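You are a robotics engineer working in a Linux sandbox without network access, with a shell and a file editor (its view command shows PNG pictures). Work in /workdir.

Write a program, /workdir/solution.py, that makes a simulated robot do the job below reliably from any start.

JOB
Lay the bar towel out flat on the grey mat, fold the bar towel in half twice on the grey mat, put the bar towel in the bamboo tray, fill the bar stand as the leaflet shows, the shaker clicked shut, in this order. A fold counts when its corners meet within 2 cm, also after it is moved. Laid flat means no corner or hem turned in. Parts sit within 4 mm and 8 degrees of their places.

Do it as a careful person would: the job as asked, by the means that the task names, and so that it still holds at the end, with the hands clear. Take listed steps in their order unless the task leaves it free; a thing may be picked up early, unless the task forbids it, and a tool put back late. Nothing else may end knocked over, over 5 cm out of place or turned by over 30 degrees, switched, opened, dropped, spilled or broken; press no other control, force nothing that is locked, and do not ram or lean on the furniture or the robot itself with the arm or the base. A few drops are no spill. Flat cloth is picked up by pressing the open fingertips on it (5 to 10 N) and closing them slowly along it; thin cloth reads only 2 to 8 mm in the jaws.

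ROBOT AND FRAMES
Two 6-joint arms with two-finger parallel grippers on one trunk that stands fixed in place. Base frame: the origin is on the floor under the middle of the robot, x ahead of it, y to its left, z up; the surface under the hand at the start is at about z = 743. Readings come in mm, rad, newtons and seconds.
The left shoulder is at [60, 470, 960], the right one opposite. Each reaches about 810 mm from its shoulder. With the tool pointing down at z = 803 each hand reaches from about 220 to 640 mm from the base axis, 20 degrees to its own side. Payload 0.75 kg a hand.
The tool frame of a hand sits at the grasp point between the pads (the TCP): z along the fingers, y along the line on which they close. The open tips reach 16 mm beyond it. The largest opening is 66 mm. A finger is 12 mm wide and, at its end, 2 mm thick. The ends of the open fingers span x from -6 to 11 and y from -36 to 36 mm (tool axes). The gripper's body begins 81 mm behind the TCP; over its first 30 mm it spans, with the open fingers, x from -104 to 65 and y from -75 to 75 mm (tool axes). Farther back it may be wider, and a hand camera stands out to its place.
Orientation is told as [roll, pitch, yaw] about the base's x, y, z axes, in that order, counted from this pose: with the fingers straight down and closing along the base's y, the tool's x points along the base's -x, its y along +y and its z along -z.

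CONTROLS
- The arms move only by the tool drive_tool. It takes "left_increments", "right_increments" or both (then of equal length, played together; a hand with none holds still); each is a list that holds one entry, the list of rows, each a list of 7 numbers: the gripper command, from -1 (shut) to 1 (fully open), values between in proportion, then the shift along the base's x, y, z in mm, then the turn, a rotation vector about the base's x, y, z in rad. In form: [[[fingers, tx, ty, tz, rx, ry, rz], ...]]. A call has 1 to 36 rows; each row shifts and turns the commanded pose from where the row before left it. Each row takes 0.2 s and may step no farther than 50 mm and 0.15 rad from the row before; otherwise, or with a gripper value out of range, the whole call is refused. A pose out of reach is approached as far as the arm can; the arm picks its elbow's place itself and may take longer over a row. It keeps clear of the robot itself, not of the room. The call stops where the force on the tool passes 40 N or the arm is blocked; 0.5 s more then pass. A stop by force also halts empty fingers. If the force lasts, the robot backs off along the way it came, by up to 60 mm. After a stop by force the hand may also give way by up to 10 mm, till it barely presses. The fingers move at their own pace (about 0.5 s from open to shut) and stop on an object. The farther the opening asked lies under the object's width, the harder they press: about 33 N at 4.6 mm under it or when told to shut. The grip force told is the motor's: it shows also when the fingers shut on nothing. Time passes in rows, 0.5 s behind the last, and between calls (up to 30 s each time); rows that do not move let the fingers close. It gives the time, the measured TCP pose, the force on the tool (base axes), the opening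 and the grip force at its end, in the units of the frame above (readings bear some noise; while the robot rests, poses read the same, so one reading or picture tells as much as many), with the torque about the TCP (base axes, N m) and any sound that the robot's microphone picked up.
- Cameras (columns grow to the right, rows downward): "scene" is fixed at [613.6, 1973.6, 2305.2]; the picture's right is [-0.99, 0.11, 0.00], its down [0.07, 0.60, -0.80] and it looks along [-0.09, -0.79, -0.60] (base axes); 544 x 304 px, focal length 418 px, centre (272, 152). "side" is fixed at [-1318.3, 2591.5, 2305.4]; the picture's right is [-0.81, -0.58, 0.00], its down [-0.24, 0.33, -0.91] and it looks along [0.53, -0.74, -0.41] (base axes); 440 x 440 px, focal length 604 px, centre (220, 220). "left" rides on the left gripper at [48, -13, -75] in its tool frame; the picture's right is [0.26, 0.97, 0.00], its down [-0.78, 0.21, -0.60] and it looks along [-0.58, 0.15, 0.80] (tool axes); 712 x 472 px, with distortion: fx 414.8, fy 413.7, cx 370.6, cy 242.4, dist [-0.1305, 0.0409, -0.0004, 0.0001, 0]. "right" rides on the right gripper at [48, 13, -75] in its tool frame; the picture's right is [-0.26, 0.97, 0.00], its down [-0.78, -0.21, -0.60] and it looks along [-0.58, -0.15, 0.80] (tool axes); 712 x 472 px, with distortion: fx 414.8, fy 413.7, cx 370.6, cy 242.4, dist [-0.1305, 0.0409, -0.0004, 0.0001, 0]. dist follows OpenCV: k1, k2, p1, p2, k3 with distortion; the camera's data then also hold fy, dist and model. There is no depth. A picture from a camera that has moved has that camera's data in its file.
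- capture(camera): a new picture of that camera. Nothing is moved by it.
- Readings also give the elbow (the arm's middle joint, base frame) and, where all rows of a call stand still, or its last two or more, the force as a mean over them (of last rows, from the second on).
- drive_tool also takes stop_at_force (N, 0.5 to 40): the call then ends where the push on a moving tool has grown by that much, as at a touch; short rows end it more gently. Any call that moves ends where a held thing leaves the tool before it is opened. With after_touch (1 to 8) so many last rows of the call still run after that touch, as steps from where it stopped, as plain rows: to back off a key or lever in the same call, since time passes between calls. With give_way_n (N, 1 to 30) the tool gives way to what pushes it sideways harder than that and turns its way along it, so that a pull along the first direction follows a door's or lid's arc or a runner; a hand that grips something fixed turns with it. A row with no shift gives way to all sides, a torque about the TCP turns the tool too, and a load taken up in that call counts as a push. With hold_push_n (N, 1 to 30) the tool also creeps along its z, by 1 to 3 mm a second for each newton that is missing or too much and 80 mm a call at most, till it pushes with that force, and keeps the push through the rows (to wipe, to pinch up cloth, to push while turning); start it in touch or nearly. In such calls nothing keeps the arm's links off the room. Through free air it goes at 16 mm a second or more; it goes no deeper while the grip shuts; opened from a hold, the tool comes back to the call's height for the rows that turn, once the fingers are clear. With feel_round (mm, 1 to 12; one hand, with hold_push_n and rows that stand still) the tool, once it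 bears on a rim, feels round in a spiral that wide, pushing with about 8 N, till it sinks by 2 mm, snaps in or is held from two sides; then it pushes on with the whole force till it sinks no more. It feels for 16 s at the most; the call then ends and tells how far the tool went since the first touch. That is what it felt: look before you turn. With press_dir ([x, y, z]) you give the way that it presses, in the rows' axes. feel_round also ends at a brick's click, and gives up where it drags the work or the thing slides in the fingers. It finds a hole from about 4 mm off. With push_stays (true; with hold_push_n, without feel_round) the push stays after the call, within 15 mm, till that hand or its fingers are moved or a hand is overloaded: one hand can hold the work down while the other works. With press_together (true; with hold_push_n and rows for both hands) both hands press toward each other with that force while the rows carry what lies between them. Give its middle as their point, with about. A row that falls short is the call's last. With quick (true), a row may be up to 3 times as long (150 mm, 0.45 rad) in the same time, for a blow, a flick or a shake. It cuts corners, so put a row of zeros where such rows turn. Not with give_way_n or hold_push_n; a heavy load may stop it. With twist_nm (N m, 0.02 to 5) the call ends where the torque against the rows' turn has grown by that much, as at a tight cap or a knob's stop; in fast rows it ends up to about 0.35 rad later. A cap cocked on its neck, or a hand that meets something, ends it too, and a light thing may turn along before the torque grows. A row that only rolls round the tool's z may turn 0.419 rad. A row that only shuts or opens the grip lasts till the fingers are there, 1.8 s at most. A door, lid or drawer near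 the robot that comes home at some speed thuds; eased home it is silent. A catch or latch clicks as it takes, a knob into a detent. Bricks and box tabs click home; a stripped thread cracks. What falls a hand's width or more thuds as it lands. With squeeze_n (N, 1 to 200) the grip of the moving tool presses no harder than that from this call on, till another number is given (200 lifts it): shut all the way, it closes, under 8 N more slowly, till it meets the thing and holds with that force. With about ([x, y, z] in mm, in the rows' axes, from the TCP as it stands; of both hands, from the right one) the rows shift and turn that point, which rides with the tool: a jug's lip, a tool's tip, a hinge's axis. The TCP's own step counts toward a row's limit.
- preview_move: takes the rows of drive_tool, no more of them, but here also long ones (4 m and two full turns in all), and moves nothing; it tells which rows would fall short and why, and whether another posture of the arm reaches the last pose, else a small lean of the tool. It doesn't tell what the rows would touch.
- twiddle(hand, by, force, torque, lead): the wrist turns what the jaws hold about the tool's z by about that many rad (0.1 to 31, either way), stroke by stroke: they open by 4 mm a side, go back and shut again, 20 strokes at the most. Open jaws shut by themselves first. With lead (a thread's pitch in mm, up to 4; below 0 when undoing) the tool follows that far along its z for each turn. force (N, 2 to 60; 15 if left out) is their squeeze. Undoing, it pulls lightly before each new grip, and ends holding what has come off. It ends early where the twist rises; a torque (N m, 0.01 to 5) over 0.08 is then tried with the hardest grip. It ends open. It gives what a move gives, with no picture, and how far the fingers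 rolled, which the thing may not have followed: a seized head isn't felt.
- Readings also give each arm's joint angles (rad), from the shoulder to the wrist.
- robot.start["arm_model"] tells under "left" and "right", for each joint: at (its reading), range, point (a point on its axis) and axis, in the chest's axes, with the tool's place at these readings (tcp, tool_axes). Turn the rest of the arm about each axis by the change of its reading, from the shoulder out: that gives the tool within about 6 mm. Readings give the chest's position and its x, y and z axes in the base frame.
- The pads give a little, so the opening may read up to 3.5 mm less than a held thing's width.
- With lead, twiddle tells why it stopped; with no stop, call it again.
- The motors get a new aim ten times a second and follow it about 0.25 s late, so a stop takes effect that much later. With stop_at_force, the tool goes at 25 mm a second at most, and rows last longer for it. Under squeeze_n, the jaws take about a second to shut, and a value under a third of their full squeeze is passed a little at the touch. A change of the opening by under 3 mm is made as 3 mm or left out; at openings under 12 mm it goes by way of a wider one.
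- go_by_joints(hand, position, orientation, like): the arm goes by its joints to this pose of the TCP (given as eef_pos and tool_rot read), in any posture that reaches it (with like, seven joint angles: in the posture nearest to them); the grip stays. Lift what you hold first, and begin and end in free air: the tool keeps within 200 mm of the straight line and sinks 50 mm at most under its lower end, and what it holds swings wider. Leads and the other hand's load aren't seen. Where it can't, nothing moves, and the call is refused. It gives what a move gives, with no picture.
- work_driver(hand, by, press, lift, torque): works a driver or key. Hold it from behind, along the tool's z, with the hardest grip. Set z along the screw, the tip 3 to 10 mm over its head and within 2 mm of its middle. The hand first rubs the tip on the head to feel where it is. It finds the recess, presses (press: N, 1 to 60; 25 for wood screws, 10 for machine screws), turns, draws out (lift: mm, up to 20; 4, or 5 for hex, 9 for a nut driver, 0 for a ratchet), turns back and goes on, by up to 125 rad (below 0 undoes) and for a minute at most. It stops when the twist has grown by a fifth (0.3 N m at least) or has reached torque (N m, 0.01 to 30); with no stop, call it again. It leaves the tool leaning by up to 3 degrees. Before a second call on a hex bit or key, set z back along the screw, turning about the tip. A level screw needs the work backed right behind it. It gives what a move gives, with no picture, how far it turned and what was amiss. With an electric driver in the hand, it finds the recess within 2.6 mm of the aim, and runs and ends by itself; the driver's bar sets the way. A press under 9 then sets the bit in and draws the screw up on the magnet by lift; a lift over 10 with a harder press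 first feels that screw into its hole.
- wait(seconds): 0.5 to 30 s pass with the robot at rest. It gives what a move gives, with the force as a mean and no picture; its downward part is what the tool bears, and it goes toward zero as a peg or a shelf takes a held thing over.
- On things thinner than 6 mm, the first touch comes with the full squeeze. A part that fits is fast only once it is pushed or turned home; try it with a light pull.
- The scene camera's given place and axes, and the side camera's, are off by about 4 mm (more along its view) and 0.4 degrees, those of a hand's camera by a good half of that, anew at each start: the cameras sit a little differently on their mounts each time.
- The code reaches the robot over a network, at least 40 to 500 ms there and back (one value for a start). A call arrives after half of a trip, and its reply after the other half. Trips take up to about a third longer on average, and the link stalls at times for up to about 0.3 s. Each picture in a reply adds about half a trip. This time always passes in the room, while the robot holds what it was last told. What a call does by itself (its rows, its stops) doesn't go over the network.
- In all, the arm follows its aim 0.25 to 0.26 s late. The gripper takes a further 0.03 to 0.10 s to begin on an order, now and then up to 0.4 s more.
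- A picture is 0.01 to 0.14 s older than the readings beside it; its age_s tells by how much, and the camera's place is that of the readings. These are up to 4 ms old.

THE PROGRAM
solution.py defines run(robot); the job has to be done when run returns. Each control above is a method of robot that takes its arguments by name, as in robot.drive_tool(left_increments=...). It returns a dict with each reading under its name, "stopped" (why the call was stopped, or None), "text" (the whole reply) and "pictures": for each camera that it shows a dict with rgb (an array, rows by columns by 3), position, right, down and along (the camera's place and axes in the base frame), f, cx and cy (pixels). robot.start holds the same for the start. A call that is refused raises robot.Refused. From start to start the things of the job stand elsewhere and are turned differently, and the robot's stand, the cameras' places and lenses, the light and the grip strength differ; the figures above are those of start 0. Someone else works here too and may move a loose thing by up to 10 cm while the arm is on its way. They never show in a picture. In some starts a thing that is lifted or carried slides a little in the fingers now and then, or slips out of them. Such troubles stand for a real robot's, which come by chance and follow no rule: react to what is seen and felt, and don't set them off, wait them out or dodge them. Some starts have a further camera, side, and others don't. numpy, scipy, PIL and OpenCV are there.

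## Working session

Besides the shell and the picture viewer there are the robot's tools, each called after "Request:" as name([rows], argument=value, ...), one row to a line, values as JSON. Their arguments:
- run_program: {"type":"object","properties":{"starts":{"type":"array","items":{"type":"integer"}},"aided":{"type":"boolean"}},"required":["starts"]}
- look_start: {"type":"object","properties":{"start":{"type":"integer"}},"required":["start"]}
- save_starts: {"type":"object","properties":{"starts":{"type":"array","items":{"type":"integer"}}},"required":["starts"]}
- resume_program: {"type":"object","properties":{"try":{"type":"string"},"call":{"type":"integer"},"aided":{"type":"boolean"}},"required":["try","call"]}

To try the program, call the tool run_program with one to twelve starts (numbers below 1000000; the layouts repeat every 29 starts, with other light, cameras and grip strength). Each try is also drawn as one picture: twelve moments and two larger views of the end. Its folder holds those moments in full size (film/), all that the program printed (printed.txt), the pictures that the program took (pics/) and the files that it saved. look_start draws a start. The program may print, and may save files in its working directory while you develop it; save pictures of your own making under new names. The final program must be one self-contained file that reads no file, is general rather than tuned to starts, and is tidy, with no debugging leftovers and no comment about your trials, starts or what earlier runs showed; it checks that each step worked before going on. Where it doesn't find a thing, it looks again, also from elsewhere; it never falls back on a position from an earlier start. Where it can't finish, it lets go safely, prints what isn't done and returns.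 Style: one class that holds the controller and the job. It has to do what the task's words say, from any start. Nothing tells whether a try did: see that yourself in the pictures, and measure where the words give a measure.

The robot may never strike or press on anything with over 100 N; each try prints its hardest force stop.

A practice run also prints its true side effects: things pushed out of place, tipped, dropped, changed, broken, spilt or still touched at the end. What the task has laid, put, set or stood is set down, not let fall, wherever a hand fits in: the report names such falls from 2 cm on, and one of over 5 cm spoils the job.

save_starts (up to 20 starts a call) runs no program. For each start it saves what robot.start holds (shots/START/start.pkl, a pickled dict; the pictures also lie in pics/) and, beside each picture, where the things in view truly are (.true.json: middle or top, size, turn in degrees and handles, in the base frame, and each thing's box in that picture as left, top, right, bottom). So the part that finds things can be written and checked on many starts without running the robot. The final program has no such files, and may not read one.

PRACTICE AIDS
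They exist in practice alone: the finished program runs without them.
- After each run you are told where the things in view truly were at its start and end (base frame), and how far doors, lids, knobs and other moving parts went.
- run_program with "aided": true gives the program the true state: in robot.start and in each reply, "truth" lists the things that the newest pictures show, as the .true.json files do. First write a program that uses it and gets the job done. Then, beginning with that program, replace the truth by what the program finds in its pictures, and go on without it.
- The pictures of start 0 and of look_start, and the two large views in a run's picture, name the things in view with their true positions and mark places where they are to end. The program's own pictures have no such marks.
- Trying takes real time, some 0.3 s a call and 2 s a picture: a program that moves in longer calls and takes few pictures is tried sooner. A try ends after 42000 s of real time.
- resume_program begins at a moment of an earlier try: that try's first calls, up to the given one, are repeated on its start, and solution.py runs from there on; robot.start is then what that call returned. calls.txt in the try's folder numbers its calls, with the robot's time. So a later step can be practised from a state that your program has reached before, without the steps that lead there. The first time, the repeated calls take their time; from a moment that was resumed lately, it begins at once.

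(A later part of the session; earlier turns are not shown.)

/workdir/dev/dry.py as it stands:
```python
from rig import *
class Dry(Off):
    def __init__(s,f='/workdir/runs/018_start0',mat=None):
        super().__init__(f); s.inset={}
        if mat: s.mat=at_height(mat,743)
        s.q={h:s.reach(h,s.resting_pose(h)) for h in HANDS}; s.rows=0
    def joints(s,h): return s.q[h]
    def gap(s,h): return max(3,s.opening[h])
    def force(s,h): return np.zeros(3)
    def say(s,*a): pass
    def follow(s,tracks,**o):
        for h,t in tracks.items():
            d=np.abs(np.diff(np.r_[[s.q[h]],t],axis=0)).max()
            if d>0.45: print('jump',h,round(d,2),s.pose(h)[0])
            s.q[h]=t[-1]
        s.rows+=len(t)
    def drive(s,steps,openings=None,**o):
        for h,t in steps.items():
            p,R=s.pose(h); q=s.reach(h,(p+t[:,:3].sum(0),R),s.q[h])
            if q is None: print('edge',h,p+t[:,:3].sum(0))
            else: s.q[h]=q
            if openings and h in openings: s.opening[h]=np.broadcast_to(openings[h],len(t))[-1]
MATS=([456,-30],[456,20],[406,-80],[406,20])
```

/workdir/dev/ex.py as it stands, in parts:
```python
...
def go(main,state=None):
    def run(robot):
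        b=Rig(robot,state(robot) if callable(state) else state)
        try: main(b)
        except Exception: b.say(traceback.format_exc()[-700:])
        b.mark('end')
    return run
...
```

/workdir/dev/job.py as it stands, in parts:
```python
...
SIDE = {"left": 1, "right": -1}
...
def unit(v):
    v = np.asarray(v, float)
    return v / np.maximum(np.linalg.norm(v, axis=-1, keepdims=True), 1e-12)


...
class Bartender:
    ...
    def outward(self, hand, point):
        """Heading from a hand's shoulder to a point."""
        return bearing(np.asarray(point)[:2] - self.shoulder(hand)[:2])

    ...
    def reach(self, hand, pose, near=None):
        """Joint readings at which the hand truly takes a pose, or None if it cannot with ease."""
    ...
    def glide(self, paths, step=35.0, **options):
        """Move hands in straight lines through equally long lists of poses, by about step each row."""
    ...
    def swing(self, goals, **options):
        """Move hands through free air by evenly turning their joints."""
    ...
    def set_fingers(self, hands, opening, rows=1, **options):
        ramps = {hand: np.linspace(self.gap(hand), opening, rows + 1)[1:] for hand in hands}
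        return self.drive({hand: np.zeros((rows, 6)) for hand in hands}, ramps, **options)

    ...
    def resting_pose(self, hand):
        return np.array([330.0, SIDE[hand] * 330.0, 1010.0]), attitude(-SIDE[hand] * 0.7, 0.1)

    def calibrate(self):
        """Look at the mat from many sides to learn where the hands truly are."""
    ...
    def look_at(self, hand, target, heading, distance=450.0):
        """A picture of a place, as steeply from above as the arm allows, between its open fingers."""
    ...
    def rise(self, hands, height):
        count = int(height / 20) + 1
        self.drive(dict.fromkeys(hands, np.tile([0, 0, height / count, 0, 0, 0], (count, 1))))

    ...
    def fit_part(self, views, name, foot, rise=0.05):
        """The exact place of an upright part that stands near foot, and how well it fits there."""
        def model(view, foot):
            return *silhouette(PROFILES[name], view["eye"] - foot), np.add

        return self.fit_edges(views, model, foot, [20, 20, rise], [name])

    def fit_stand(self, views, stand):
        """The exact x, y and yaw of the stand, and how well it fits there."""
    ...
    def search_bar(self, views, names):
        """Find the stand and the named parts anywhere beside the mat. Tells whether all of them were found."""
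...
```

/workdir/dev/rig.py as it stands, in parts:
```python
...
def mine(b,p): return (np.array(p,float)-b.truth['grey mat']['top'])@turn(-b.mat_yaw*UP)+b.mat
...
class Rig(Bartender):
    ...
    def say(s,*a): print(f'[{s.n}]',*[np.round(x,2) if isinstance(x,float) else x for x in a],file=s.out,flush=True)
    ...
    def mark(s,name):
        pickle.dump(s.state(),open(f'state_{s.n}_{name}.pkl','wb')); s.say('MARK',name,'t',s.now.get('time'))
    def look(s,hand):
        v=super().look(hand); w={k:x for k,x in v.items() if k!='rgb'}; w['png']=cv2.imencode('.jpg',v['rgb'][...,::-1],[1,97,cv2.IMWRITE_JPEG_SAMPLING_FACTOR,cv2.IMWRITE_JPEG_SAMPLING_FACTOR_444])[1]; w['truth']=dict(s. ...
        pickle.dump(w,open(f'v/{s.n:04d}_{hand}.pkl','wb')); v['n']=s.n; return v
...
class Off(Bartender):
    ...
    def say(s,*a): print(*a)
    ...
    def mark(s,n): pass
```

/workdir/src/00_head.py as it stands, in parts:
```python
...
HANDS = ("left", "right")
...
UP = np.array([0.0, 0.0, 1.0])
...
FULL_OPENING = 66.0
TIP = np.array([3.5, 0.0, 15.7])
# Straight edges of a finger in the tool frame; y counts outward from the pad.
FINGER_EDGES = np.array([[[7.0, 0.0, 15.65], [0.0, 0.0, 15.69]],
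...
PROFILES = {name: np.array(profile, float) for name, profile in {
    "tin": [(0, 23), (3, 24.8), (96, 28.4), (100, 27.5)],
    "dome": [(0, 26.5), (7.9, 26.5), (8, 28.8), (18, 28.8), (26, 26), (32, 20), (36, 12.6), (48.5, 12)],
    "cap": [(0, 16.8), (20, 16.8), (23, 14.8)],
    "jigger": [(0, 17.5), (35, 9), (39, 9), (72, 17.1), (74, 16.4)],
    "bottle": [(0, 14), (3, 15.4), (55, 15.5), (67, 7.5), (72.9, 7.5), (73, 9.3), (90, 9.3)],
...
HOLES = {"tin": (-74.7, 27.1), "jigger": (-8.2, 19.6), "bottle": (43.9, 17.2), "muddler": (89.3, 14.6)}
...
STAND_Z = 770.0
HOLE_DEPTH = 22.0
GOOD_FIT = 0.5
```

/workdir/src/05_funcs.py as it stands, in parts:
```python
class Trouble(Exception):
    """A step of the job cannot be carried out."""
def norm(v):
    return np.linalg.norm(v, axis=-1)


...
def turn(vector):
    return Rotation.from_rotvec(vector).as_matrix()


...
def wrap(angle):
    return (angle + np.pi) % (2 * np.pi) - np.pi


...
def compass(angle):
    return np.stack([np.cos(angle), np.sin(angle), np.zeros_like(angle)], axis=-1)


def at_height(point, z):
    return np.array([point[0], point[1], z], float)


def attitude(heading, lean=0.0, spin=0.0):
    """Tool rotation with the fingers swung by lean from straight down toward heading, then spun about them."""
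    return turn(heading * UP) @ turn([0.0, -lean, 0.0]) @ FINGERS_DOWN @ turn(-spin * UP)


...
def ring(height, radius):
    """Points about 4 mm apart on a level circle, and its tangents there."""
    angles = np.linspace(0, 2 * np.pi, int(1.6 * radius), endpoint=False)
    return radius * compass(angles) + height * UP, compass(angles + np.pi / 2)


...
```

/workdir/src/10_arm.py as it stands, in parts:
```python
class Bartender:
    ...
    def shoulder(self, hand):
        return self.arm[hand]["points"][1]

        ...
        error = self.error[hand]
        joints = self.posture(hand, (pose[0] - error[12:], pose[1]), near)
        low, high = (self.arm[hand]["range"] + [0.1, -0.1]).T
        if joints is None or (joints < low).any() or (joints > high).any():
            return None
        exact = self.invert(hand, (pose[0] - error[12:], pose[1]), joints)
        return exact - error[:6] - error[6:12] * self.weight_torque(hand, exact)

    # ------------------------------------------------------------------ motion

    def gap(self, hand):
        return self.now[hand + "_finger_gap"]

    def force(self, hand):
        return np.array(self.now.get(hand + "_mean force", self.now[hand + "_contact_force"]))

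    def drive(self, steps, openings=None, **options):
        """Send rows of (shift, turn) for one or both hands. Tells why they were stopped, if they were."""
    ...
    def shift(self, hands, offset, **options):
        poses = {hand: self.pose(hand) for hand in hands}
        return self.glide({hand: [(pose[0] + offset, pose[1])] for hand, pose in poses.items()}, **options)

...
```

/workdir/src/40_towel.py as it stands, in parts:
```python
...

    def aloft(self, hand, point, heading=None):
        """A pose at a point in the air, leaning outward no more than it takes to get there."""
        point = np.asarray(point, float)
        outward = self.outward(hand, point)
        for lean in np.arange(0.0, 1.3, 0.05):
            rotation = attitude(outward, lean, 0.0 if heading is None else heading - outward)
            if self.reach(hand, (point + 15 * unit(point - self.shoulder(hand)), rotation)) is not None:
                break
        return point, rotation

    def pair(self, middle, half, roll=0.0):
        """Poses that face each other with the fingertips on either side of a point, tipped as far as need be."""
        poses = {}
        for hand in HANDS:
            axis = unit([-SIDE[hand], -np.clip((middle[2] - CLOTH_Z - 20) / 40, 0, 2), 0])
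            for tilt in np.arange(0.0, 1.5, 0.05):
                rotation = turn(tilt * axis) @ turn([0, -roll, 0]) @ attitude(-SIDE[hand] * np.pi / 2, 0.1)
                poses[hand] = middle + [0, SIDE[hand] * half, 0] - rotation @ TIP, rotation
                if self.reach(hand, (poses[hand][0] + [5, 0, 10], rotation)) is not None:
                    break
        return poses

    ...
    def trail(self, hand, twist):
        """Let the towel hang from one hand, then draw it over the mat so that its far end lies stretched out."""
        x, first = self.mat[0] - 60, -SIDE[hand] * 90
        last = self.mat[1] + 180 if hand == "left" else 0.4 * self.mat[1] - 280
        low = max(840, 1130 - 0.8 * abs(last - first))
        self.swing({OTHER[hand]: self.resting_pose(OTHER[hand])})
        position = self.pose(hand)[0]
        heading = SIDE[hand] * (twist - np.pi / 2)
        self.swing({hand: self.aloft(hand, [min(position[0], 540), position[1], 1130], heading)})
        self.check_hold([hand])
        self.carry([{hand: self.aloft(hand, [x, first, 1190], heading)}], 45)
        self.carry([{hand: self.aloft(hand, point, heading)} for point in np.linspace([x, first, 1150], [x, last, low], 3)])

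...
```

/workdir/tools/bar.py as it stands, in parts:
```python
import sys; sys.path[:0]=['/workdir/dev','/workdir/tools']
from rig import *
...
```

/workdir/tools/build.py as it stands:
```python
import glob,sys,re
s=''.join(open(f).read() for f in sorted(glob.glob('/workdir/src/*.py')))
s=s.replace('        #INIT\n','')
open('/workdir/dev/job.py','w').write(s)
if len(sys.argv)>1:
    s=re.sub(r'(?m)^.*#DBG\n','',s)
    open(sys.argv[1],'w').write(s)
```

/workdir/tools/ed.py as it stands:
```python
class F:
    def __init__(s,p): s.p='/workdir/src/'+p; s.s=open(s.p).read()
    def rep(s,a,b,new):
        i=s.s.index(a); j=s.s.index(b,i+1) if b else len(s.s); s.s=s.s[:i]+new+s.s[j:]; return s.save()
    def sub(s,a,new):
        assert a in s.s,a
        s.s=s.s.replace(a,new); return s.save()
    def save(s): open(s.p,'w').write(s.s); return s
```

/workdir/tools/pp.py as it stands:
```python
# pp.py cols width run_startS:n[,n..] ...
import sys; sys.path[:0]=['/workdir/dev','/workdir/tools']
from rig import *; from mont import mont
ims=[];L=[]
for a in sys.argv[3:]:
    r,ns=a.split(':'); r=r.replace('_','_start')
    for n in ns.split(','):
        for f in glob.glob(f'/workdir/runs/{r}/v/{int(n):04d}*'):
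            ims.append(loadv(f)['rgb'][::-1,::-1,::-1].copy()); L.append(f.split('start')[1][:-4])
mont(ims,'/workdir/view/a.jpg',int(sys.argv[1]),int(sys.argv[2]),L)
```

```bash
cd /workdir && cat > tools/lay.py <<'E'
import json,glob,os,numpy as np
def layouts():
    L={}
    for s in sorted(int(os.path.basename(p)) for p in glob.glob('/workdir/shots/*')):
        T={}
        for c in ['scene','side','left','right']:
            p=f'/workdir/shots/{s}/pics/000_{c}.true.json'
            if os.path.exists(p):
                for t in json.load(open(p))['things']: T[t['name'].split()[-1]]=t
        L[s]=T
    return L
if __name__=='__main__':
    for s,T in layouts().items():
        print(s,'mat',T['mat']['top'][:2] if 'mat' in T else None,*[f"{n}{tuple(int(x) for x in T[n]['centre'][:2])}" for n in ('stand','tin','dome','cap','jigger','bottle','muddler') if n in T],T['stand']['yaw'] if 'stand' in T else None,T['bottle']['yaw'] if 'bottle' in T else None)
E
python3 tools/lay.py; python3 tools/pp.py 2 700 031_9:91,93
```

```text
0 mat [456.0, -30.0] stand(597, 416) tin(389, 514) dome(447, 260) cap(418, 361) jigger(357, 265) bottle(382, 429) muddler(327, 443) 65.0 95.0
1 mat [456.0, -30.0] stand(540, 317) tin(551, 453) dome(380, 490) cap(298, 353) jigger(271, 284) bottle(371, 284) muddler(351, 413) -4.0 106.0
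2 mat [456.0, 20.0] stand(585, 359) tin(473, 456) dome(332, 303) cap(343, 389) jigger(283, 460) bottle(424, 367) muddler(399, 477) -103.0 -136.0
3 mat [456.0, -30.0] stand(557, 428) tin(366, 462) dome(438, 319) cap(544, 309) jigger(291, 447) bottle(355, 279) muddler(297, 386) -5.0 -124.0
4 mat [406.0, 20.0] stand(532, 439) tin(321, 516) dome(423, 384) cap(534, 273) jigger(304, 293) bottle(261, 349) muddler(323, 364) -79.0 -117.0
5 mat [456.0, -30.0] stand(605, 335) tin(467, 451) dome(499, 337) cap(308, 390) jigger(337, 256) bottle(395, 447) muddler(410, 381) 99.0 121.0
6 mat [406.0, 20.0] stand(582, 407) tin(344, 326) dome(389, 539) cap(480, 283) jigger(258, 311) bottle(446, 416) muddler(310, 413) -80.0 11.0
7 mat [406.0, -30.0] stand(560, 375) tin(309, 459) dome(362, 344) cap(275, 307) jigger(305, 235) bottle(520, 221) muddler(285, 357) -62.0 57.0
8 mat [456.0, -30.0] stand(592, 238) tin(385, 305) dome(325, 478) cap(478, 338) jigger(288, 280) bottle(445, 404) muddler(355, 376) -8.0 -172.0
9 mat [456.0, -30.0] stand(623, 327) tin(477, 483) dome(427, 388) cap(484, 257) jigger(407, 300) bottle(298, 330) muddler(306, 410) -71.0 -141.0
10 mat [456.0, -30.0] stand(593, 341) tin(478, 426) dome(440, 265) cap(333, 210) jigger(294, 503) bottle(360, 346) muddler(344, 284) -101.0 105.0
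11 mat [456.0, -30.0] stand(594, 351) tin(416, 327) dome(419, 497) cap(416, 228) jigger(312, 456) bottle(401, 407) muddler(285, 332) -60.0 -33.0
12 mat [406.0, 20.0] stand(589, 363) tin(474, 308) dome(389, 466) cap(304, 512) jigger(275, 578) bottle(359, 334) muddler(289, 446) -87.0 52.0
13 mat [456.0, 20.0] stand(582, 377) tin(398, 517) dome(404, 315) cap(319, 321) jigger(259, 232) bottle(332, 388) muddler(344, 451) 119.0 -63.0
14 mat [456.0, -30.0] stand(602, 329) tin(352, 472) dome(453, 393) cap(294, 359) jigger(411, 286) bottle(337, 249) muddler(358, 394) 58.0 -60.0
15 mat [406.0, -80.0] stand(551, 321) tin(409, 382) dome(340, 218) jigger(336, 318) bottle(276, 428) muddler(407, 236) -87.0 -103.0
16 mat [456.0, -30.0] stand(570, 348) tin(422, 498) dome(305, 320) cap(438, 417) jigger(288, 229) bottle(410, 276) muddler(383, 361) -85.0 -48.0
17 mat [406.0, -30.0] stand(532, 350) tin(287, 490) dome(379, 497) cap(394, 255) jigger(262, 321) bottle(359, 367) muddler(225, 385) -72.0 -136.0
18 mat [456.0, -30.0] stand(605, 379) tin(408, 406) dome(477, 312) cap(290, 464) jigger(378, 308) bottle(387, 232) muddler(298, 314) -107.0 80.0
19 mat [456.0, -30.0] stand(569, 314) tin(406, 412) dome(424, 258) cap(333, 317) jigger(331, 254) bottle(531, 510) muddler(314, 373) 117.0 -176.0
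```

View /workdir/view/a.jpg

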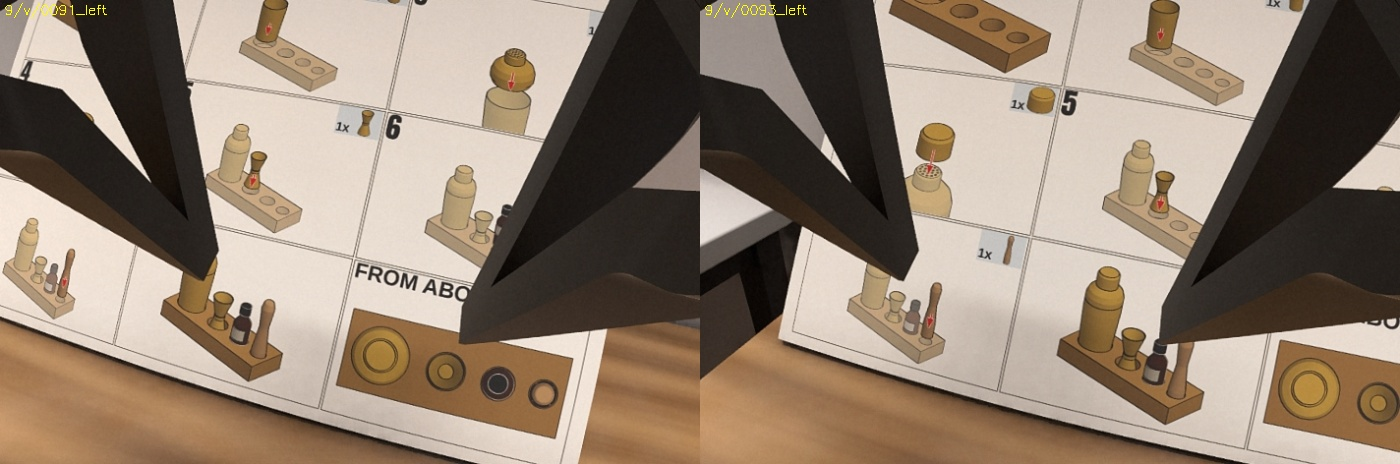

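```bash
cd /workdir && python3 - <<'E'
import sys; sys.path.insert(0,'tools')
from ed import F
f=F('00_head.py')
f.sub('[(0, 23), (3, 24.8), (96, 28.4), (100, 27.5)]','[(0, 24.5), (75, 27.8), (100, 28.4)]')
f.sub('(72, 17.1), (74, 16.4)]','(74, 17.2)]')
f.sub('GOOD_FIT = 0.5\n','''GOOD_FIT = 0.5
# For each part, in the leaflet's order: the height at which it is gripped, and how deep it sinks into its seat.
GRIPS = {"tin": (94, 22), "dome": (45, 8), "cap": (15, 16), "jigger": (69, 22), "bottle": (81, 22), "muddler": (111, 22)}
SITS_ON = {"dome": "tin", "cap": "dome"}
''')
f.sub('# Straight edges of a finger','PAD = np.array([3.0, 0.0, 8.0])\n# Straight edges of a finger')
E
cat >> src/05_funcs.py <<'E'


def hand_shape(opening):
    """Points on the fingers and on the front faces of the gripper's body and cameras, in the tool frame."""
    points = []
    for z in np.linspace(-81, 16, 15):
        low, high, thick = (np.interp(z, [-55, -12, 16], ends) for ends in ([-30, -12, -2], [30, 14, 9], [22, 13, 3]))
        points += [(x, side * (opening / 2 + y), z) for x in np.linspace(low, high, 5) for y in (0, thick) for side in (1, -1)]
    for low, high, half, z in ((-28, 28, 75, -81), (35, 68, 35, -72), (-110, -40, 25, -100)):
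        points += [(x, y, z) for x in np.linspace(low, high, 6) for y in np.linspace(-half, half, half // 6 + 1)]
    return np.array(points)


def placed(pose, points):
    return pose[0] + points @ pose[1].T


def raised(pose, height):
    return pose[0] + height * UP, pose[1]


def grip_pose(name, foot, heading, lean):
    rotation = attitude(heading, lean)
    return foot + GRIPS[name][0] * UP - rotation @ PAD, rotation


def grip_width(name):
    return 2 * np.interp(GRIPS[name][0] + 3, *PROFILES[name].T)
E
cat > src/60_bar.py <<'E'

    # ------------------------------------------------------------------ filling the stand

    def room(self, points, skip=()):
        """How far points stay from the bar parts, also while they rise."""
        gaps = [100.0]
        for name, foot in self.parts.items():
            if name not in skip:
                local = points - foot
                gaps.append((np.c_[local[:, 2], norm(local[:, :2])][:, None] - PROFILES[name]).max(2).min())
        return min(gaps)

    def seat(self, name):
        """Where a part's foot belongs."""
        if name in SITS_ON:
            top = self.parts[SITS_ON[name]] + PROFILES[SITS_ON[name]][-1, 0] * UP
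        else:
            top = at_height(self.stand, STAND_Z) + HOLES[name][0] * compass(self.stand[2])
        return top - GRIPS[name][1] * UP

    def route(self, name, lean, first, last):
        """Poses that carry a part upright, clear of the others, from over its place to over its seat."""
        foot, seat = self.parts[name], self.seat(name)
        asides = wrap(first - self.outward("left", foot)), wrap(last - self.outward("left", seat))
        hand, base = hand_shape(grip_width(name)), ring(0, PROFILES[name][:, 1].max())[0]
        level, poses = seat[2] + GRIPS[name][1] + 25, []
        for place, aside in zip(np.linspace(seat, foot, 20), np.linspace(*asides[::-1], 20)):
            while True:
                pose = grip_pose(name, at_height(place, level), self.outward("left", place) + aside, lean)
                if self.room(np.r_[placed(pose, hand), base + at_height(place, level - 10)], [name]) > 15:
                    break
                level += 10
            poses[-1:] = [(at_height(position, pose[0][2]), rotation) for position, rotation in poses[-1:]] + [pose]
        return poses[::-1]

    def plan_move(self, name, twist=None):
        """The lean and the two headings of a grip that best clears the other parts; it may have to turn the part."""
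        hand = hand_shape(min(grip_width(name) + 16, FULL_OPENING))
        shaker = ["tin", "dome", "cap"] if name in SITS_ON else [name]

        def merit(place, heading, lean, skip):
            pose = grip_pose(name, place, heading, lean)
            if any(self.reach("left", raised(pose, rise)) is None for rise in (-10, 75)):
                return -np.inf
            return min(self.room(placed(pose, hand), skip), 14) - abs(wrap(heading - self.outward("left", place))) ** 2 / 2

        plans = []
        headings = np.radians(np.arange(0, 360, 10))
        for lean in np.arange(0.0, 0.75, 0.1):
            taking = np.array([merit(self.parts[name], heading - (twist or 0), lean, [name]) for heading in headings])
            for i, heading in enumerate(headings):
                first = taking.argmax() if twist is None else i
                total = taking[first] + merit(self.seat(name), heading, lean, shaker) - 8 * lean
                plans.append((total, lean, headings[first] - (twist or 0), heading))
        for total, *plan in sorted(plans, reverse=True):
            if total > -np.inf and all(self.reach("left", pose) is not None for pose in self.route(name, *plan)):
                self.say('plan', name, total, np.degrees(plan))  #DBG
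                return plan
        raise Trouble(f"the {name} cannot be brought to its place")

    def hover(self, pose):
        """Bring the empty left hand over all the parts, then straight down to a pose."""
        for position, rotation in (self.pose("left"), pose):
            axis = np.cross(compass(self.outward("left", position)), UP)
            for tilt in np.arange(0.0, 1.0, 0.05):
                high = at_height(position, max(position[2], OVER_BAR_Z)), turn(tilt * axis) @ rotation
                if self.reach("left", raised(high, 15)) is not None:
                    break
            self.swing({"left": high})
        self.glide({"left": [pose]})

    def ease_down(self, pose, point, heights):
        """Sink toward a pose by stages, keeping a point of the tool frame over its place."""
        for height in heights:
            for _ in range(3):
                self.glide({"left": [raised(pose, height)]}, 15)
                miss = placed(self.pose("left"), point) - placed(raised(pose, height), point)
                self.say('   ease', height, miss)  #DBG
                if norm(miss * [1, 1, 0.4]) < (0.7 if height == heights[-1] else 2.0):
                    break

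    def take_part(self, name, lean, heading):
        """Grip a part after a last look at it. Tells where its foot is in the tool frame."""
        self.opening["left"] = FULL_OPENING
        self.hover(raised(grip_pose(name, self.parts[name], heading, lean), 55))
        foot, quality = self.fit_part([self.look("left")], name, self.parts[name])
        self.say('last look', name, foot - self.parts[name], quality, self.off(name, foot))  #DBG
        self.parts[name] = foot
        self.opening["left"] = min(grip_width(name) + 16, FULL_OPENING)
        self.ease_down(grip_pose(name, foot, heading, lean), PAD, (28, 8, 0))
        position, rotation = self.pose("left")
        held = (foot - position) @ rotation * [1, 0, 1]
        self.set_fingers(["left"], max(grip_width(name) - 10, 0), 5)
        self.say('grip', self.gap('left'), grip_width(name), self.pose('left')[0] - position)  #DBG
        return held
E
python3 - <<'E'
import sys; sys.path.insert(0,'/workdir/tools')
from ed import F
F('00_head.py').sub('HOLE_DEPTH = 22.0\n','OVER_BAR_Z = 940.0\n')
E
cat >> dev/rig.py <<'E'
def _tr(s,name): return [t for n,t in s.truth.items() if n.endswith(name)][0]
def _foot(s,name):
    t=_tr(s,name); return mine(s,t['centre'])-PROFILES[name][-1,0]/2*UP
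def _off(s,name,foot):
    try: return foot-_foot(s,name)
    except Exception: return ''
for c in (Rig,Off): c.tr=_tr; c.foot=_foot; c.off=_off
E
python3 tools/build.py && cat > tools/plan.py <<'E'
import sys; sys.path[:0]=['/workdir/dev','/workdir/tools']
from dry import *; from lay import layouts
for s,T in layouts().items():
    if 'cap' not in T: continue
    b=Dry('/workdir/runs/030_start9'); b.error={h:np.zeros(15) for h in HANDS}
    b.parts={n:at_height(T[n]['centre'],740) for n in PROFILES}; b.stand=np.r_[T['stand']['centre'][:2],np.radians(T['stand']['yaw'])]
    o=[];t=time.time()
    for n in GRIPS:
        try:
            lean,h0,h1=b.plan_move(n,wrap(b.stand[2]-np.radians(T['bottle']['yaw'])) if n=='bottle' else None)
            H=hand_shape(min(grip_width(n)+16,66)); sk=['tin','dome','cap'] if n in SITS_ON else [n]
            o.append(f"{n[:3]} l{lean:.1f} {np.degrees(wrap(h0-b.outward('left',b.parts[n]))):.0f}>{np.degrees(wrap(h1-b.outward('left',b.seat(n)))):.0f} c{min(20,b.room(placed(grip_pose(n,b.parts[n],h0,lean),H),[n])):.0f},{min(20,b.room(placed(grip_pose(n,b.seat(n),h1,lean),H),sk)):.0f}".replace(' c20,20','').replace(' l0.0',''))
        except Trouble as e: o.append(n+' FAIL')
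        b.parts[n]=b.seat(n)
    print(s,round(time.time()-t),' | '.join(o))
E
python3 tools/plan.py
```

```text
0 8 tin 2>4 | dom -2>4 | cap 37>4 c14,20 | jig l0.1 5>-93 c20,14 | bot -43>-79 c14,16 | mud l0.1 -4>-3 c20,14
1 9 tin 2>0 | dom 16>0 c16,20 | cap -54>0 c13,20 | jig l0.1 1>-152 c20,15 | bot 101>-23 c20,17 | mud l0.2 1>-4
2 10 tin 2>4 | dom 2>4 | cap -4>4 c15,20 | jig 3>91 c20,14 | bot 23>57 c20,15 | mud -1>11 c20,14
3 9 tin 1>5 | dom 2>5 | cap -2>5 | jig l0.1 -44>165 c17,14 | bot -56>35 c20,17 | mud l0.2 -0>5
4 9 tin 0>5 | dom 3>5 c19,20 | cap 3>5 | jig 6>103 c15,15 | bot -47>-31 c17,16 | mud 2>-6 c20,15
5 7 tin l0.2 3>1 | dom l0.2 37>1 c15,20 | cap l0.2 -2>1 c18,20 | jig -2>-65 c20,15 | bot -34>-50 c15,20 | mud 4>-15 c20,15
6 8 tin -3>-1 | dom -2>-1 | cap 4>-1 | jig -1>106 c20,16 | bot 39>-49 | mud 3>-4 c20,15
7 8 tin 3>4 | dom -37>4 c14,20 | cap l0.4 67>4 c13,20 | jig 4>130 c20,15 | bot 67>-66 | mud l0.1 -3>-2 c20,19
8 9 tin -3>-4 | dom -2>-4 c19,20 | cap l0.7 38>-4 c14,20 | jig l0.1 -0>4 c20,-5 | bot l0.3 -154>22 c20,14 | mud l0.6 -2>2
9 7 tin -2>-2 | dom 3>-2 | cap -3>-2 | jig -4>124 c20,15 | bot l0.2 -70>-12 c20,14 | mud l0.4 4>1 c20,17
10 8 tin -4>-4 | dom -2>-4 c16,20 | cap l0.1 84>-4 c16,20 | jig 2>93 c20,15 | bot -72>78 | mud 3>13 c20,14
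11 8 tin 2>-4 | dom -4>-4 | cap 4>-4 | jig 3>132 c20,16 | bot l0.1 7>-14 c20,19 | mud l0.3 2>-1 c20,19
12 8 tin 1>4 | dom 1>4 | cap l0.1 -70>4 c12,20 | jig 3>101 c20,14 | bot 73>-74 | mud l0.1 -4>0 c20,14
13 8 tin l0.1 2>-4 | dom l0.2 4>-4 | cap l0.2 130>-4 | jig 0>-49 c20,15 | bot -85>86 c20,16 | mud 4>2 c20,15
14 9 tin -0>2 c18,20 | dom 1>2 c18,20 | cap l0.2 5>2 c18,20 | jig -2>-105 c20,15 | bot l0.1 -49>40 c20,19 | mud l0.2 4>-4 c20,15
16 8 tin -4>-5 | dom 11>-5 | cap l0.1 -82>-5 c19,20 | jig l0.1 -3>93 c20,14 | bot 16>-32 c20,17 | mud -1>-8 c20,16
17 9 tin 5>-4 | dom -5>-4 | cap 3>-4 | jig -4>123 c20,15 | bot -75>-12 c20,15 | mud -3>2 c20,17
18 7 tin 0>2 | dom l0.1 1>2 | cap l0.1 1>2 | jig -3>79 c20,14 | bot -77>74 | mud 3>-1 c20,14
19 7 tin l0.1 -0>2 | dom l0.2 0>2 | cap l0.2 109>2 c6,20 | jig -1>-42 c20,14 | bot 22>-27 | mud 1>-1 c20,17
```

```bash
cd /workdir && python3 - <<'E'
import sys; sys.path.insert(0,'tools')
from ed import F
f=F('40_towel.py')
f.rep('    def aloft(','    def pair(','')
f.sub('heading = SIDE[hand] * (twist - np.pi / 2)\n','rotation = attitude(SIDE[hand] * (twist - np.pi / 2))\n')
f.sub('1130], heading)','1130], rotation)').sub('1190], heading)','1190], rotation)').sub('point, heading)} for','point, rotation)} for')
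f=F('10_arm.py')
f.sub('    # ------------------------------------------------------------------ motion\n','''    def aloft(self, hand, point, rotation=None):
        """A pose at a point in the air, tipped outward no more than it takes to get there."""
        point = np.asarray(point, float)
        outward = self.outward(hand, point)
        for tilt in np.arange(0.0, 1.3, 0.05):
            tipped = turn(tilt * compass(outward - np.pi / 2)) @ (attitude(outward) if rotation is None else rotation)
            if self.reach(hand, (point + 8 * unit(point - self.shoulder(hand)), tipped)) is not None:
                break
        return point, tipped

    # ------------------------------------------------------------------ motion
''')
f=F('60_bar.py')
f.rep('    def route(','    def plan_move(','''    def route(self, name, lean, first, last):
        """Poses that carry a part, clear of the others, from over its place to over its seat."""
        foot, seat = self.parts[name], self.seat(name)
        asides = wrap(last - self.outward("left", seat)), wrap(first - self.outward("left", foot))
        position, rotation = grip_pose(name, 0, 0, lean)
        shape = np.r_[hand_shape(grip_width(name)), (ring(-10, PROFILES[name][:, 1].max())[0] - position) @ rotation]
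        level, stations = seat[2] + GRIPS[name][1] + 25, []
        for place, aside in zip(np.linspace(seat, foot, 20), np.linspace(*asides, 20)):
            stations.append([place, self.outward("left", place) + aside])
            while self.room(placed(self.aloft("left", *grip_pose(name, at_height(place, level), stations[-1][1], lean)),
                                   shape), [name]) < 14:
                level += 10
            for station in stations[-2:]:
                station[0] = at_height(station[0], level)
        return [self.aloft("left", *grip_pose(name, place, heading, lean)) for place, heading in stations[::-1]]

''')
f.rep('        for total, *plan in sorted','    def ease_down','''        total, *plan = max(plans)
        self.say('plan', name, total, np.degrees(plan))  #DBG
        if total == -np.inf:
            raise Trouble(f"the {name} cannot be brought to its place")
        return plan

    def hover(self, pose):
        """Bring the empty left hand over all the parts, then straight down to a pose."""
        start, end = (self.aloft("left", at_height(position, max(position[2], OVER_BAR_Z)), rotation)
                      for position, rotation in (self.pose("left"), pose))
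        self.glide({"left": [start]})
        self.opening["left"] = FULL_OPENING
        self.swing({"left": end})
        self.glide({"left": [pose]})

''')
f.sub('for rise in (-10, 75)','for rise in (-10, 60)')
f.sub('''        self.opening["left"] = FULL_OPENING
        self.hover(''','        self.hover(')
E
python3 tools/build.py; cat > solution.py <<'E'
import sys; sys.path.insert(0,'/workdir/dev')
from ex import *
L='left'
def main(b):
    b.calibrate(); b.mark('cal'); b.swing({'right':b.resting_pose('right')})
    vs=[b.look_at(L,np.array([x,y,770.]),h,440) for x,y,h in ((380,330,0.9),(380,400,-0.6),(540,350,0),(450,300,-1.3))]
    b.search_bar(vs,list(PROFILES)); b.mark('seen')
    for name in GRIPS:
        if name=='bottle':
            b.hover(b.resting_pose(L))
            for a in (-2.2,-0.75,0.75,2.2): b.look_at(L,b.parts[name]+37*UP,b.outward(L,b.parts[name])+a,320)
        lean,h0,h1=b.plan_move(name)
        b.hover(b.aloft(L,*raised(grip_pose(name,b.seat(name),h1,lean),50))); v=b.look(L)
        if name in SITS_ON:
            base=SITS_ON[name]; f,q=b.fit_part([v],base,b.parts[base]); b.say('base',f-b.parts[base],q,b.off(base,f)); b.parts[base]=f
        else:
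            s0=b.seat(name); b.stand,q=b.fit_stand([v],b.stand); b.say('stand',b.seat(name)-s0,q)
        held=b.take_part(name,lean,h0); b.mark('held'+name)
        b.glide({L:b.route(name,lean,h0,h1)})
        seat=b.seat(name); depth=GRIPS[name][1]; R=attitude(h1,lean); pose=seat-R@held,R
        b.ease_down(pose,held,(depth+14,depth+5)); b.look(L)
        foot=lambda: placed(b.pose(L),held)-seat
        b.say('over',foot(),b.off(name,foot()+seat),b.tr(name).get('tilt'))
        b.drive({L:np.zeros((14,6))},hold_push_n=3,press_dir=[0,0,-1]); b.say('in',foot(),b.force(L),b.gap(L),b.now['stopped'])
        if foot()[2]>depth-3:
            b.drive({L:np.zeros((4,6))},hold_push_n=8,press_dir=[0,0,-1],feel_round=5); b.say('felt',foot(),b.force(L),b.gap(L),b.now['stopped'])
        if name in SITS_ON:
            b.drive({L:np.zeros((12,6))},hold_push_n=28,press_dir=[0,0,-1]); b.say('pressed',foot(),b.force(L),b.gap(L),b.now['stopped']); open(name+'.txt','w').write(b.now['text']+str(list(b.now)))
            b.drive({L:np.zeros((8,6))},hold_push_n=2,press_dir=[0,0,-1]); b.say('eased',foot(),b.force(L))
        b.parts[name]=at_height(foot()+seat,seat[2])
        b.set_fingers([L],min(grip_width(name)+16,66),3)
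        b.shift([L],40*UP); b.look(L); b.say('left at',b.off(name,seat),b.tr(name).get('tilt'))
    b.hover(b.resting_pose(L))
run=go(main)
E
```

```text
(no output)
```

Request:
run_program(starts=[2,9], aided=true)

```text
start 2: the program ran to its end; ended at 385 s after 225 calls; force stops 0; side effects: none; picture: runs/032_start2/film.png
truly, at the start (base frame, mm): bar towel middle [650.0, -303.0, 761.0], its own corners [[672.0, -366.0, 741.0], [760.0, -320.0, 753.0], [725.0, -247.0, 741.0], [558.0, -358.0, 741.0]], 18% lying open; grey mat top [456.0, 20.0, 743.0], turned -90.0 degrees; towel tray top [409.0, -406.0, 746.0], turned -90.0 degrees; bamboo bar stand middle [585.0, 359.0, 755.0], turned -103.0 degrees; gold shaker tin middle [473.0, 456.0, 790.0], turned 80.0 degrees; gold jigger middle [283.0, 460.0, 777.0], turned -109.0 degrees; small bitters bottle middle [424.0, 367.0, 785.0], turned -136.0 degrees; wooden muddler middle [399.0, 477.0, 802.0], turned -111.0 degrees; gold strainer dome middle [332.0, 303.0, 764.0], turned 111.0 degrees; gold shaker cap middle [343.0, 389.0, 751.0], turned 114.0 degrees; bamboo tray middle [409.0, -406.0, 751.0], turned -90.0 degrees
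truly, at the end (base frame, mm): bar towel middle [650.0, -303.0, 761.0], its own corners [[672.0, -366.0, 741.0], [760.0, -320.0, 753.0], [725.0, -247.0, 741.0], [558.0, -358.0, 741.0]], 18% lying open; grey mat top [456.0, 20.0, 743.0], turned -90.0 degrees; towel tray top [409.0, -406.0, 746.0], turned -90.0 degrees; bamboo bar stand middle [586.0, 359.0, 755.0], turned -103.0 degrees; gold shaker tin middle [602.0, 431.0, 798.0], turned 80.0 degrees; gold jigger middle [588.0, 366.0, 785.0], turned -37.0 degrees; small bitters bottle middle [577.0, 316.0, 793.0], turned -86.0 degrees; wooden muddler middle [568.0, 272.0, 810.0], turned -131.0 degrees; gold strainer dome middle [602.0, 431.0, 865.0], turned 144.0 degrees; gold shaker cap middle [602.0, 431.0, 887.0], turned 135.0 degrees; bamboo tray middle [409.0, -406.0, 751.0], turned -90.0 degrees

start 9: the program ran to its end; ended at 365 s after 207 calls; force stops 0; side effects: none; picture: runs/032_start9/film.png
truly, at the start (base frame, mm): bar towel middle [655.0, -443.0, 762.0], its own corners [[687.0, -516.0, 741.0], [755.0, -463.0, 749.0], [722.0, -380.0, 741.0], [576.0, -517.0, 741.0]], 20% lying open; grey mat top [456.0, -30.0, 743.0], turned -90.0 degrees; towel tray top [390.0, -433.0, 746.0], turned -93.0 degrees; bamboo bar stand middle [623.0, 327.0, 755.0], turned -71.0 degrees; gold shaker tin middle [477.0, 483.0, 790.0], turned 171.0 degrees; gold jigger middle [407.0, 300.0, 777.0], turned -139.0 degrees; small bitters bottle middle [298.0, 330.0, 785.0], turned -141.0 degrees; wooden muddler middle [306.0, 410.0, 802.0], turned -61.0 degrees; gold strainer dome middle [427.0, 388.0, 764.0], turned 90.0 degrees; gold shaker cap middle [484.0, 257.0, 751.0], turned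 93.0 degrees; bamboo tray middle [390.0, -433.0, 751.0], turned -93.0 degrees
truly, at the end (base frame, mm): bar towel middle [655.0, -443.0, 762.0], its own corners [[687.0, -516.0, 741.0], [755.0, -463.0, 749.0], [722.0, -380.0, 741.0], [576.0, -517.0, 741.0]], 20% lying open; grey mat top [456.0, -30.0, 743.0], turned -90.0 degrees; towel tray top [390.0, -433.0, 746.0], turned -93.0 degrees; bamboo bar stand middle [624.0, 327.0, 755.0], turned -71.0 degrees; gold shaker tin middle [599.0, 398.0, 798.0], turned 159.0 degrees; gold jigger middle [629.0, 312.0, 780.0], turned 20.0 degrees; small bitters bottle middle [631.0, 311.0, 836.0], turned -154.0 degrees; wooden muddler middle [306.0, 410.0, 802.0], turned -61.0 degrees; gold strainer dome middle [599.0, 398.0, 865.0], turned 90.0 degrees; leaflet middle [830.0, 338.0, 873.0], turned -90.0 degrees; bamboo tray middle [390.0, -433.0, 751.0], turned -93.0 degrees
```

```bash
cd /workdir && cut -c1-150 runs/032_start2/out.txt
```

```text
[53] MARK cal t 74.3
[62] bar [92.2 72.6 91.6 73.1 76.2 79.7 74.6]
[62] MARK seen t 95.4
[62] plan tin 28.0 [0. 0. 0.]
[66] stand [1.2 0.2 0. ] 1.0
[70] last look tin [2.2 0.5 0. ] 0.74 [1.6 0.5 0. ]
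[71]    ease 28 [ 0.1 -1.   0. ]
[72]    ease 8 [ 0.7  0.4 -0.9]
[73]    ease 0 [ 0.4 -0.6  0.8]
[74]    ease 0 [-0.7 -1.1 -1.4]
[75]    ease 0 [-0.4  1.4 -1.6]
[76] grip 56.4 56.66 [0.1 0.4 0.8]
[76] MARK heldtin t 131.9
[78]    ease 36 [ 2.6 -2.2  0.3]
[79]    ease 36 [ 1.8  1.3 -0.7]
[80]    ease 36 [-0.7  1.3 -2.6]
[81]    ease 27 [-1.3 -0.5 -1. ]
[82]    ease 27 [ 1.9 -0.1 -0.8]
[83]    ease 27 [-1.   0.2 -0.9]
[84] over [-1.   0.2 26.1] [0.7 1.1 1.1] 1
[85] in [2.8 0.1 1.9] [ 3.3 -0.2  0.5] 56.4 None
[88] left at [-1.3  1.9  0. ] 0
[88] plan dome 28.0 [  0. 330.   0.]
[92] base [-1.6 -1.6 -0. ] 1.0 [-0.1  0.4 -0. ]
[96] last look dome [1.1 0.5 0. ] 0.94 [0.6 0.3 0.3]
[97]    ease 28 [ 0.3 -0.3 -1.1]
[98]    ease 8 [ 0.1  0.  -0.8]
[99]    ease 0 [ 0.1 -0.5 -0.4]
[100] grip 25.7 24.05 [-0.3  0.  -1.2]
[100] MARK helddome t 167.5
[102]    ease 22 [ 2.7 -1.3  1.6]
[103]    ease 22 [ 0.3  0.2 -4. ]
[104]    ease 13 [ 0.4 -0.3  2. ]
[105]    ease 13 [-1.2  0.3 -5.7]
[106]    ease 13 [-2.   1.3  0.4]
[107] over [-2.   1.3 13.4] [-1.1 -0.3  0.6] 1
[108] in [2.8 1.2 8.3] [ 6.5 -0.3  2.5] 25.7 None
[109] felt [ 2.4 -1.   0.4] [2.  0.1 8.6] 25.5 stopped in row 4 (left hand): it sank and bears again, or is held from two sides; the commanded pose is
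[110] pressed [13.4  0.7  1.5] [-0.5  0.8 22. ] 25.5 None
[111] eased [ 4.7 -0.1  0.9] [-6.7  0.8  8.6]
[114] left at [ 0.9  0.4 -0.8] 0
[114] plan cap 27.99 [  0. 340.   0.]
[118] base [-4.2  0.2  0. ] 0.58 [ 1.4  0.5 -0.7]
[122] last look cap [1.4 0.5 0. ] 0.92 [ 0.6 -0.1  0.5]
[123]    ease 28 [ 0.5  1.2 -1. ]
[124]    ease 8 [-0.7 -0.8 -0.1]
[125]    ease 0 [-0.6  1.  -0.7]
[126]    ease 0 [-3.2  0.3 -0.8]
[127]    ease 0 [ 1.5 -0.5  0.2]
[128] grip 32.0 33.6 [ 1.3  0.8 -0.1]
[128] MARK heldcap t 221.0
[130]    ease 30 [ 2.2 -0.2  2.3]
[131]    ease 30 [ 0.8 -0.2 -2.1]
[132]    ease 21 [ 0.2 -0.2 -0.5]
[133] over [ 0.2 -0.2 20.5] [-0.4  0.3  2.5] 1
[134] in [ 0.9 -0.4  5.9] [ 8.  -0.8  3.6] 32.0 None
[135] pressed [10.4 -0.7 -2.1] [ 4.1 -0.2 18.1] 32.0 None
[136] eased [ 1.5 -0.2 -3.1] [-6.3  0.4  9.3]
[139] left at [ 1.4 -0.5 -3. ] 0
[139] plan jigger 26.19 [ 5.7  0.  70. ]
[143] stand [0.6 0.5 0. ] 0.98
[147] last look jigger [1.6 0.5 0. ] 0.71 [0.6 0.3 0. ]
[148]    ease 28 [-0.6  0.6  0.4]
[149]    ease 8 [-0.3 -0.4 -1.2]
[150]    ease 0 [ 1.2 -0.6  0.6]
[151]    ease 0 [ 1.1  0.9 -0.2]
[152]    ease 0 [-1.6 -0.2  0.9]
[153] grip 32.5 33.46 [-0.6 -0.3 -0. ]
[153] MARK heldjigger t 264.6
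[155]    ease 36 [ 1.7 -0.7 -0.1]
[156]    ease 27 [ 2.3 -0.9  0.4]
[157]    ease 27 [-3.4  0.3 -3.7]
[158]    ease 27 [-2.1  0.4 -3.4]
[159] over [-2.1  0.4 23.6] [-0.6 -0.1  1.6] 1
[160] in [ 6.5 -1.  10.3] [ 3.9 -1.2  0.4] 31.8 None
[163] left at [0.5 1.5 0. ] 0
[174] plan bottle 27.67 [  0. 340.  30.]
[178] stand [-0.  -0.1  0. ] 0.94
[182] last look bottle [2.3 0.7 0. ] 0.93 [0.5 0.6 0. ]
[183]    ease 28 [ 0.7 -1.4  0.2]
[184]    ease 8 [-0.9 -0.2 -2.5]
[185]    ease 0 [0.2 0.4 1.1]
[186] grip 18.5 18.6 [-0.9  0.3 -1.8]
[186] MARK heldbottle t 323.2
[188]    ease 36 [ 2.8 -1.2  2.5]
[189]    ease 36 [-1.1  1.2 -1.6]
[190]    ease 27 [ 1.1 -0.7  1.6]
[191]    ease 27 [ 0.2  0.  -1.3]
[192] over [ 0.2  0.  25.7] [-0.8 -0.3  2.7] 0
[193] in [ 1.6 -0.4  9.1] [ 1.9 -0.5  1.7] 18.4 None
[196] left at [-1.1  0.6  0. ] 0
[196] plan muddler 27.96 [  0.   0. 340.]
[200] stand [1.1 0.1 0. ] 0.91
[204] last look muddler [ 1.6  0.8 -0. ] 0.85 [ 0.5  0.6 -0.5]
[205]    ease 28 [-0.1 -0.7  0.1]
[206]    ease 8 [-0.3 -1.1 -0.1]
[207]    ease 0 [0.3 1.7 0.4]
[208]    ease 0 [-0.7 -0.3 -1.6]
[209]    ease 0 [-2.7 -0.3 -0.4]
[210] grip 20.9 21.91 [-0.1  0.3  0. ]
[210] MARK heldmuddler t 360.4
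[212]    ease 36 [-2.1  0.4 -8.9]
[213]    ease 36 [-2.8  0.3  0.3]
[214]    ease 36 [2.3 0.7 6.8]
[215]    ease 27 [ 5.  -1.1  2.8]
[216]    ease 27 [-1.8 -0.5 -4. ]
[217]    ease 27 [-3.2  0.3 -4.9]
[218] over [-3.2  0.3 22.1] [-1.3 -0.2 -0.4] 0
[219] in [ 2.8 -1.7  1.4] [ 6.1 -2.6  0.1] 20.9 None
[222] left at [-1.1  0.5 -0.5] 0
[225] MARK end t 385.3
```

```bash
cd /workdir && grep -v ease runs/032_start9/out.txt | cut -c1-250; cat runs/032_start2/dome.txt; echo; grep -i -E "click|thud|sound" runs/032_start*/moves.txt | cut -c1-400;  grep felt runs/032_start2/out.txt
```

```text
[53] MARK cal t 72.3
[62] bar [97.7 73.9 86.9 81.  88.6 90.4 86.5]
[62] MARK seen t 91.9
[62] plan tin 28.0 [  0.   0. 350.]
[66] stand [ 2.2 -0.2  0. ] 1.0
[70] last look tin [ 1.3  1.3 -0. ] 0.84 [0.4 0.1 0. ]
[77] grip 56.6 56.66 [ 1.4 -0.6  0.1]
[77] MARK heldtin t 128.5
[85] over [-0.7 -1.3 30.7] [ 0.8 -0.   0.7] 0
[86] in [ 3.  -1.1  4.6] [ 0.7 -0.3  0.8] 56.3 None
[89] left at [-0.5  1.3  0. ] 0
[89] plan dome 28.0 [  0. 350. 350.]
[93] base [-2.5  1.3 -0. ] 0.87 [-0.   1.6 -0. ]
[97] last look dome [3.  1.7 0. ] 0.92 [1.4 1.1 0.3]
[103] grip 25.3 24.05 [ 0.5 -0.1  0.1]
[103] MARK helddome t 166.2
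[111] over [-0.1 -0.6 13.8] [0.9 0.  1.1] 0
[112] in [ 1.9 -1.   4.5] [ 0.  -0.3  2.8] 25.3 None
[113] pressed [10.1 -1.4 -0.8] [ 1.1  0.3 22.9] 25.3 None
[117] left at [-0.   0.6 -0.8] 0
[117] plan cap 28.0 [  0. 330. 350.]
[121] base [-3.2  0.2 -0. ] 0.81 [-0.5  0.1 -0.8]
[125] last look cap [1.  0.6 0. ] 0.76 [-0.2  0.2  0.5]
[131] grip 32.6 33.6 [0.4 0.5 0.4]
[131] MARK heldcap t 210.2
[137] over [-1.1  1.5 19.8] [-1.6 -0.3  0.8] 1
[138] in [ 2.9  1.7 16.3] [ 6.3 -0.9  3.3] 32.3 None
[139] felt [4.4 1.3 4. ] [ 6.7 -1.4  5.7] 32.0 stopped in row 4 (left hand): it sank and bears again, or is held from two sides; the commanded pose is now the measured one
[140] pressed [15.6 -1.5 -0.7] [ 2.2 -0.8 19.8] 32.0 None
[144] left at [ 0.5 -0.9 -3. ] 0
[144] plan jigger 23.74 [ 22.9 330.   70. ]
[148] stand [-0.1  2.1  0. ] 0.98
[152] last look jigger [2.3 0.3 0. ] 0.87 [ 1.3 -0.3  0. ]
[158] grip 32.3 33.46 [0.3 1.  0.1]
[158] MARK heldjigger t 260.9
[166] over [ 1.   0.8 27.3] [ 0.1 -0.7  1.3] 0
[167] in [ 2.1  0.3 22.4] [-1.8  0.1  3.6] 32.0 None
[168] felt [ 3.4  1.1 16.4] [-4.6  1.2  7.6] 30.1 stopped in row 4 (left hand): it sank and bears again, or is held from two sides; the commanded pose is now the measured one
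[171] left at [16.1 24.5  4. ] 84
[182] plan bottle 26.32 [ 11.5 330.  320. ]
[186] stand [-0.2 -1.5  0. ] 1.0
[190] last look bottle [ 0.8  0.6 -0. ] 0.88 [ 0.3 -0.8  0. ]
[196] grip 18.2 18.6 [0.9 0.1 1.8]
[196] MARK heldbottle t 328.7
[204] over [ 4.5 -3.6 37. ] [ 1.3 -0.8 -5. ] 2
[205] in [-17.6  14.2  35.9] [-4.8  0.1 11. ] 18.2 None
[206] felt [-18.2  30.6  35. ] [-0.7 -0.1  9.1] 18.6 None
[207] raceback (most recent call last):
  File "/workdir/dev/ex.py", line 5, in run
    try: main(b)
         ~~~~^^^
  File "solution.py", line 32, in main
    b.shift([L],40*UP); b.look(L); b.say('left at',b.off(name,seat),b.tr(name).get('tilt'))
    ~~~~~~~^^^^^^^^^^^
  File "/workdir/dev/job.py", line 513, in shift
    return self.glide({hand: [(pose[0] + offset, pose[1])] for hand, pose in poses.items()}, **options)
           ~~~~~~~~~~^^^^^^^^^^^^^^^^^^^^^^^^^^^^^^^^^^^^^^^^^^^^^^^^^^^^^^^^^^^^^^^^^^^^^^^^^^^^^^^^^^
  File "/workdir/dev/job.py", line 486, in glide
    raise Trouble(f"the {hand} hand cannot reach {np.round(pose[0])}")
job.Trouble: the left hand cannot reach [639. 311. 914.]

[207] MARK end t 364.4
time: 195.4
left_eef_pos: [614.6, 430.8, 892.9]
left_tool_rot: [0.026, -0.091, -0.043]
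left_contact_force: [-0.3, 1.1, 29.3]
left_mean force: [-0.48, 0.8, 21.96]
left_wrist_torque: [0.16, 0.62, 0.0]
left_finger_gap: 25.5
left_grasp_force: 26.1
left_joint angles: [0.08, 0.723, 0.0, 1.03, -0.03, 1.3, 0.045]
left_elbow: [302.0, 450.0, 1145.9]
right_eef_pos: [325.1, -328.5, 1010.5]
right_tool_rot: [0.002, -0.091, 0.744]
right_contact_force: [-0.8, 0.2, -0.1]
right_mean force: [-0.54, -0.07, -0.25]
right_wrist_torque: [-0.03, -0.01, 0.02]
right_finger_gap: 66.0
right_grasp_force: 0.2
right_joint angles: [0.473, -0.232, 0.0, 1.993, 0.026, 1.297, -0.276]
right_elbow: [49.9, -474.9, 1266.0]
left joints allow a turn about the tool's z of: [2.967, -2.967]
chest position: [-0.6, -0.3, 959.9]
chest axes: [[1.0, 0.0, 0.0008], [0.0, 1.0, 0.0004], [-0.0008, -0.0004, 1.0]]['stopped', 'text', 'time', 'left_eef_pos', 'left_tool_rot', 'left_contact_force', 'left_mean force', 'left_wrist_torque', 'left_finger_gap', 'left_grasp_force', 'left_joint angles', 'left_elbow', 'right_eef_pos', 'right_tool_rot', 'right_contact_force', 'right_mean force', 'right_wrist_torque', 'right_finger_gap', 'right_grasp_force', 'right_joint angles', 'right_elbow', "left joints allow a turn about the tool's z of", 'chest position', 'chest axes', 'truth', 'pictures']
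[109] felt [ 2.4 -1.   0.4] [2.  0.1 8.6] 25.5 stopped in row 4 (left hand): it sank and bears again, or is held from two sides; the commanded pose is now the measured one
```

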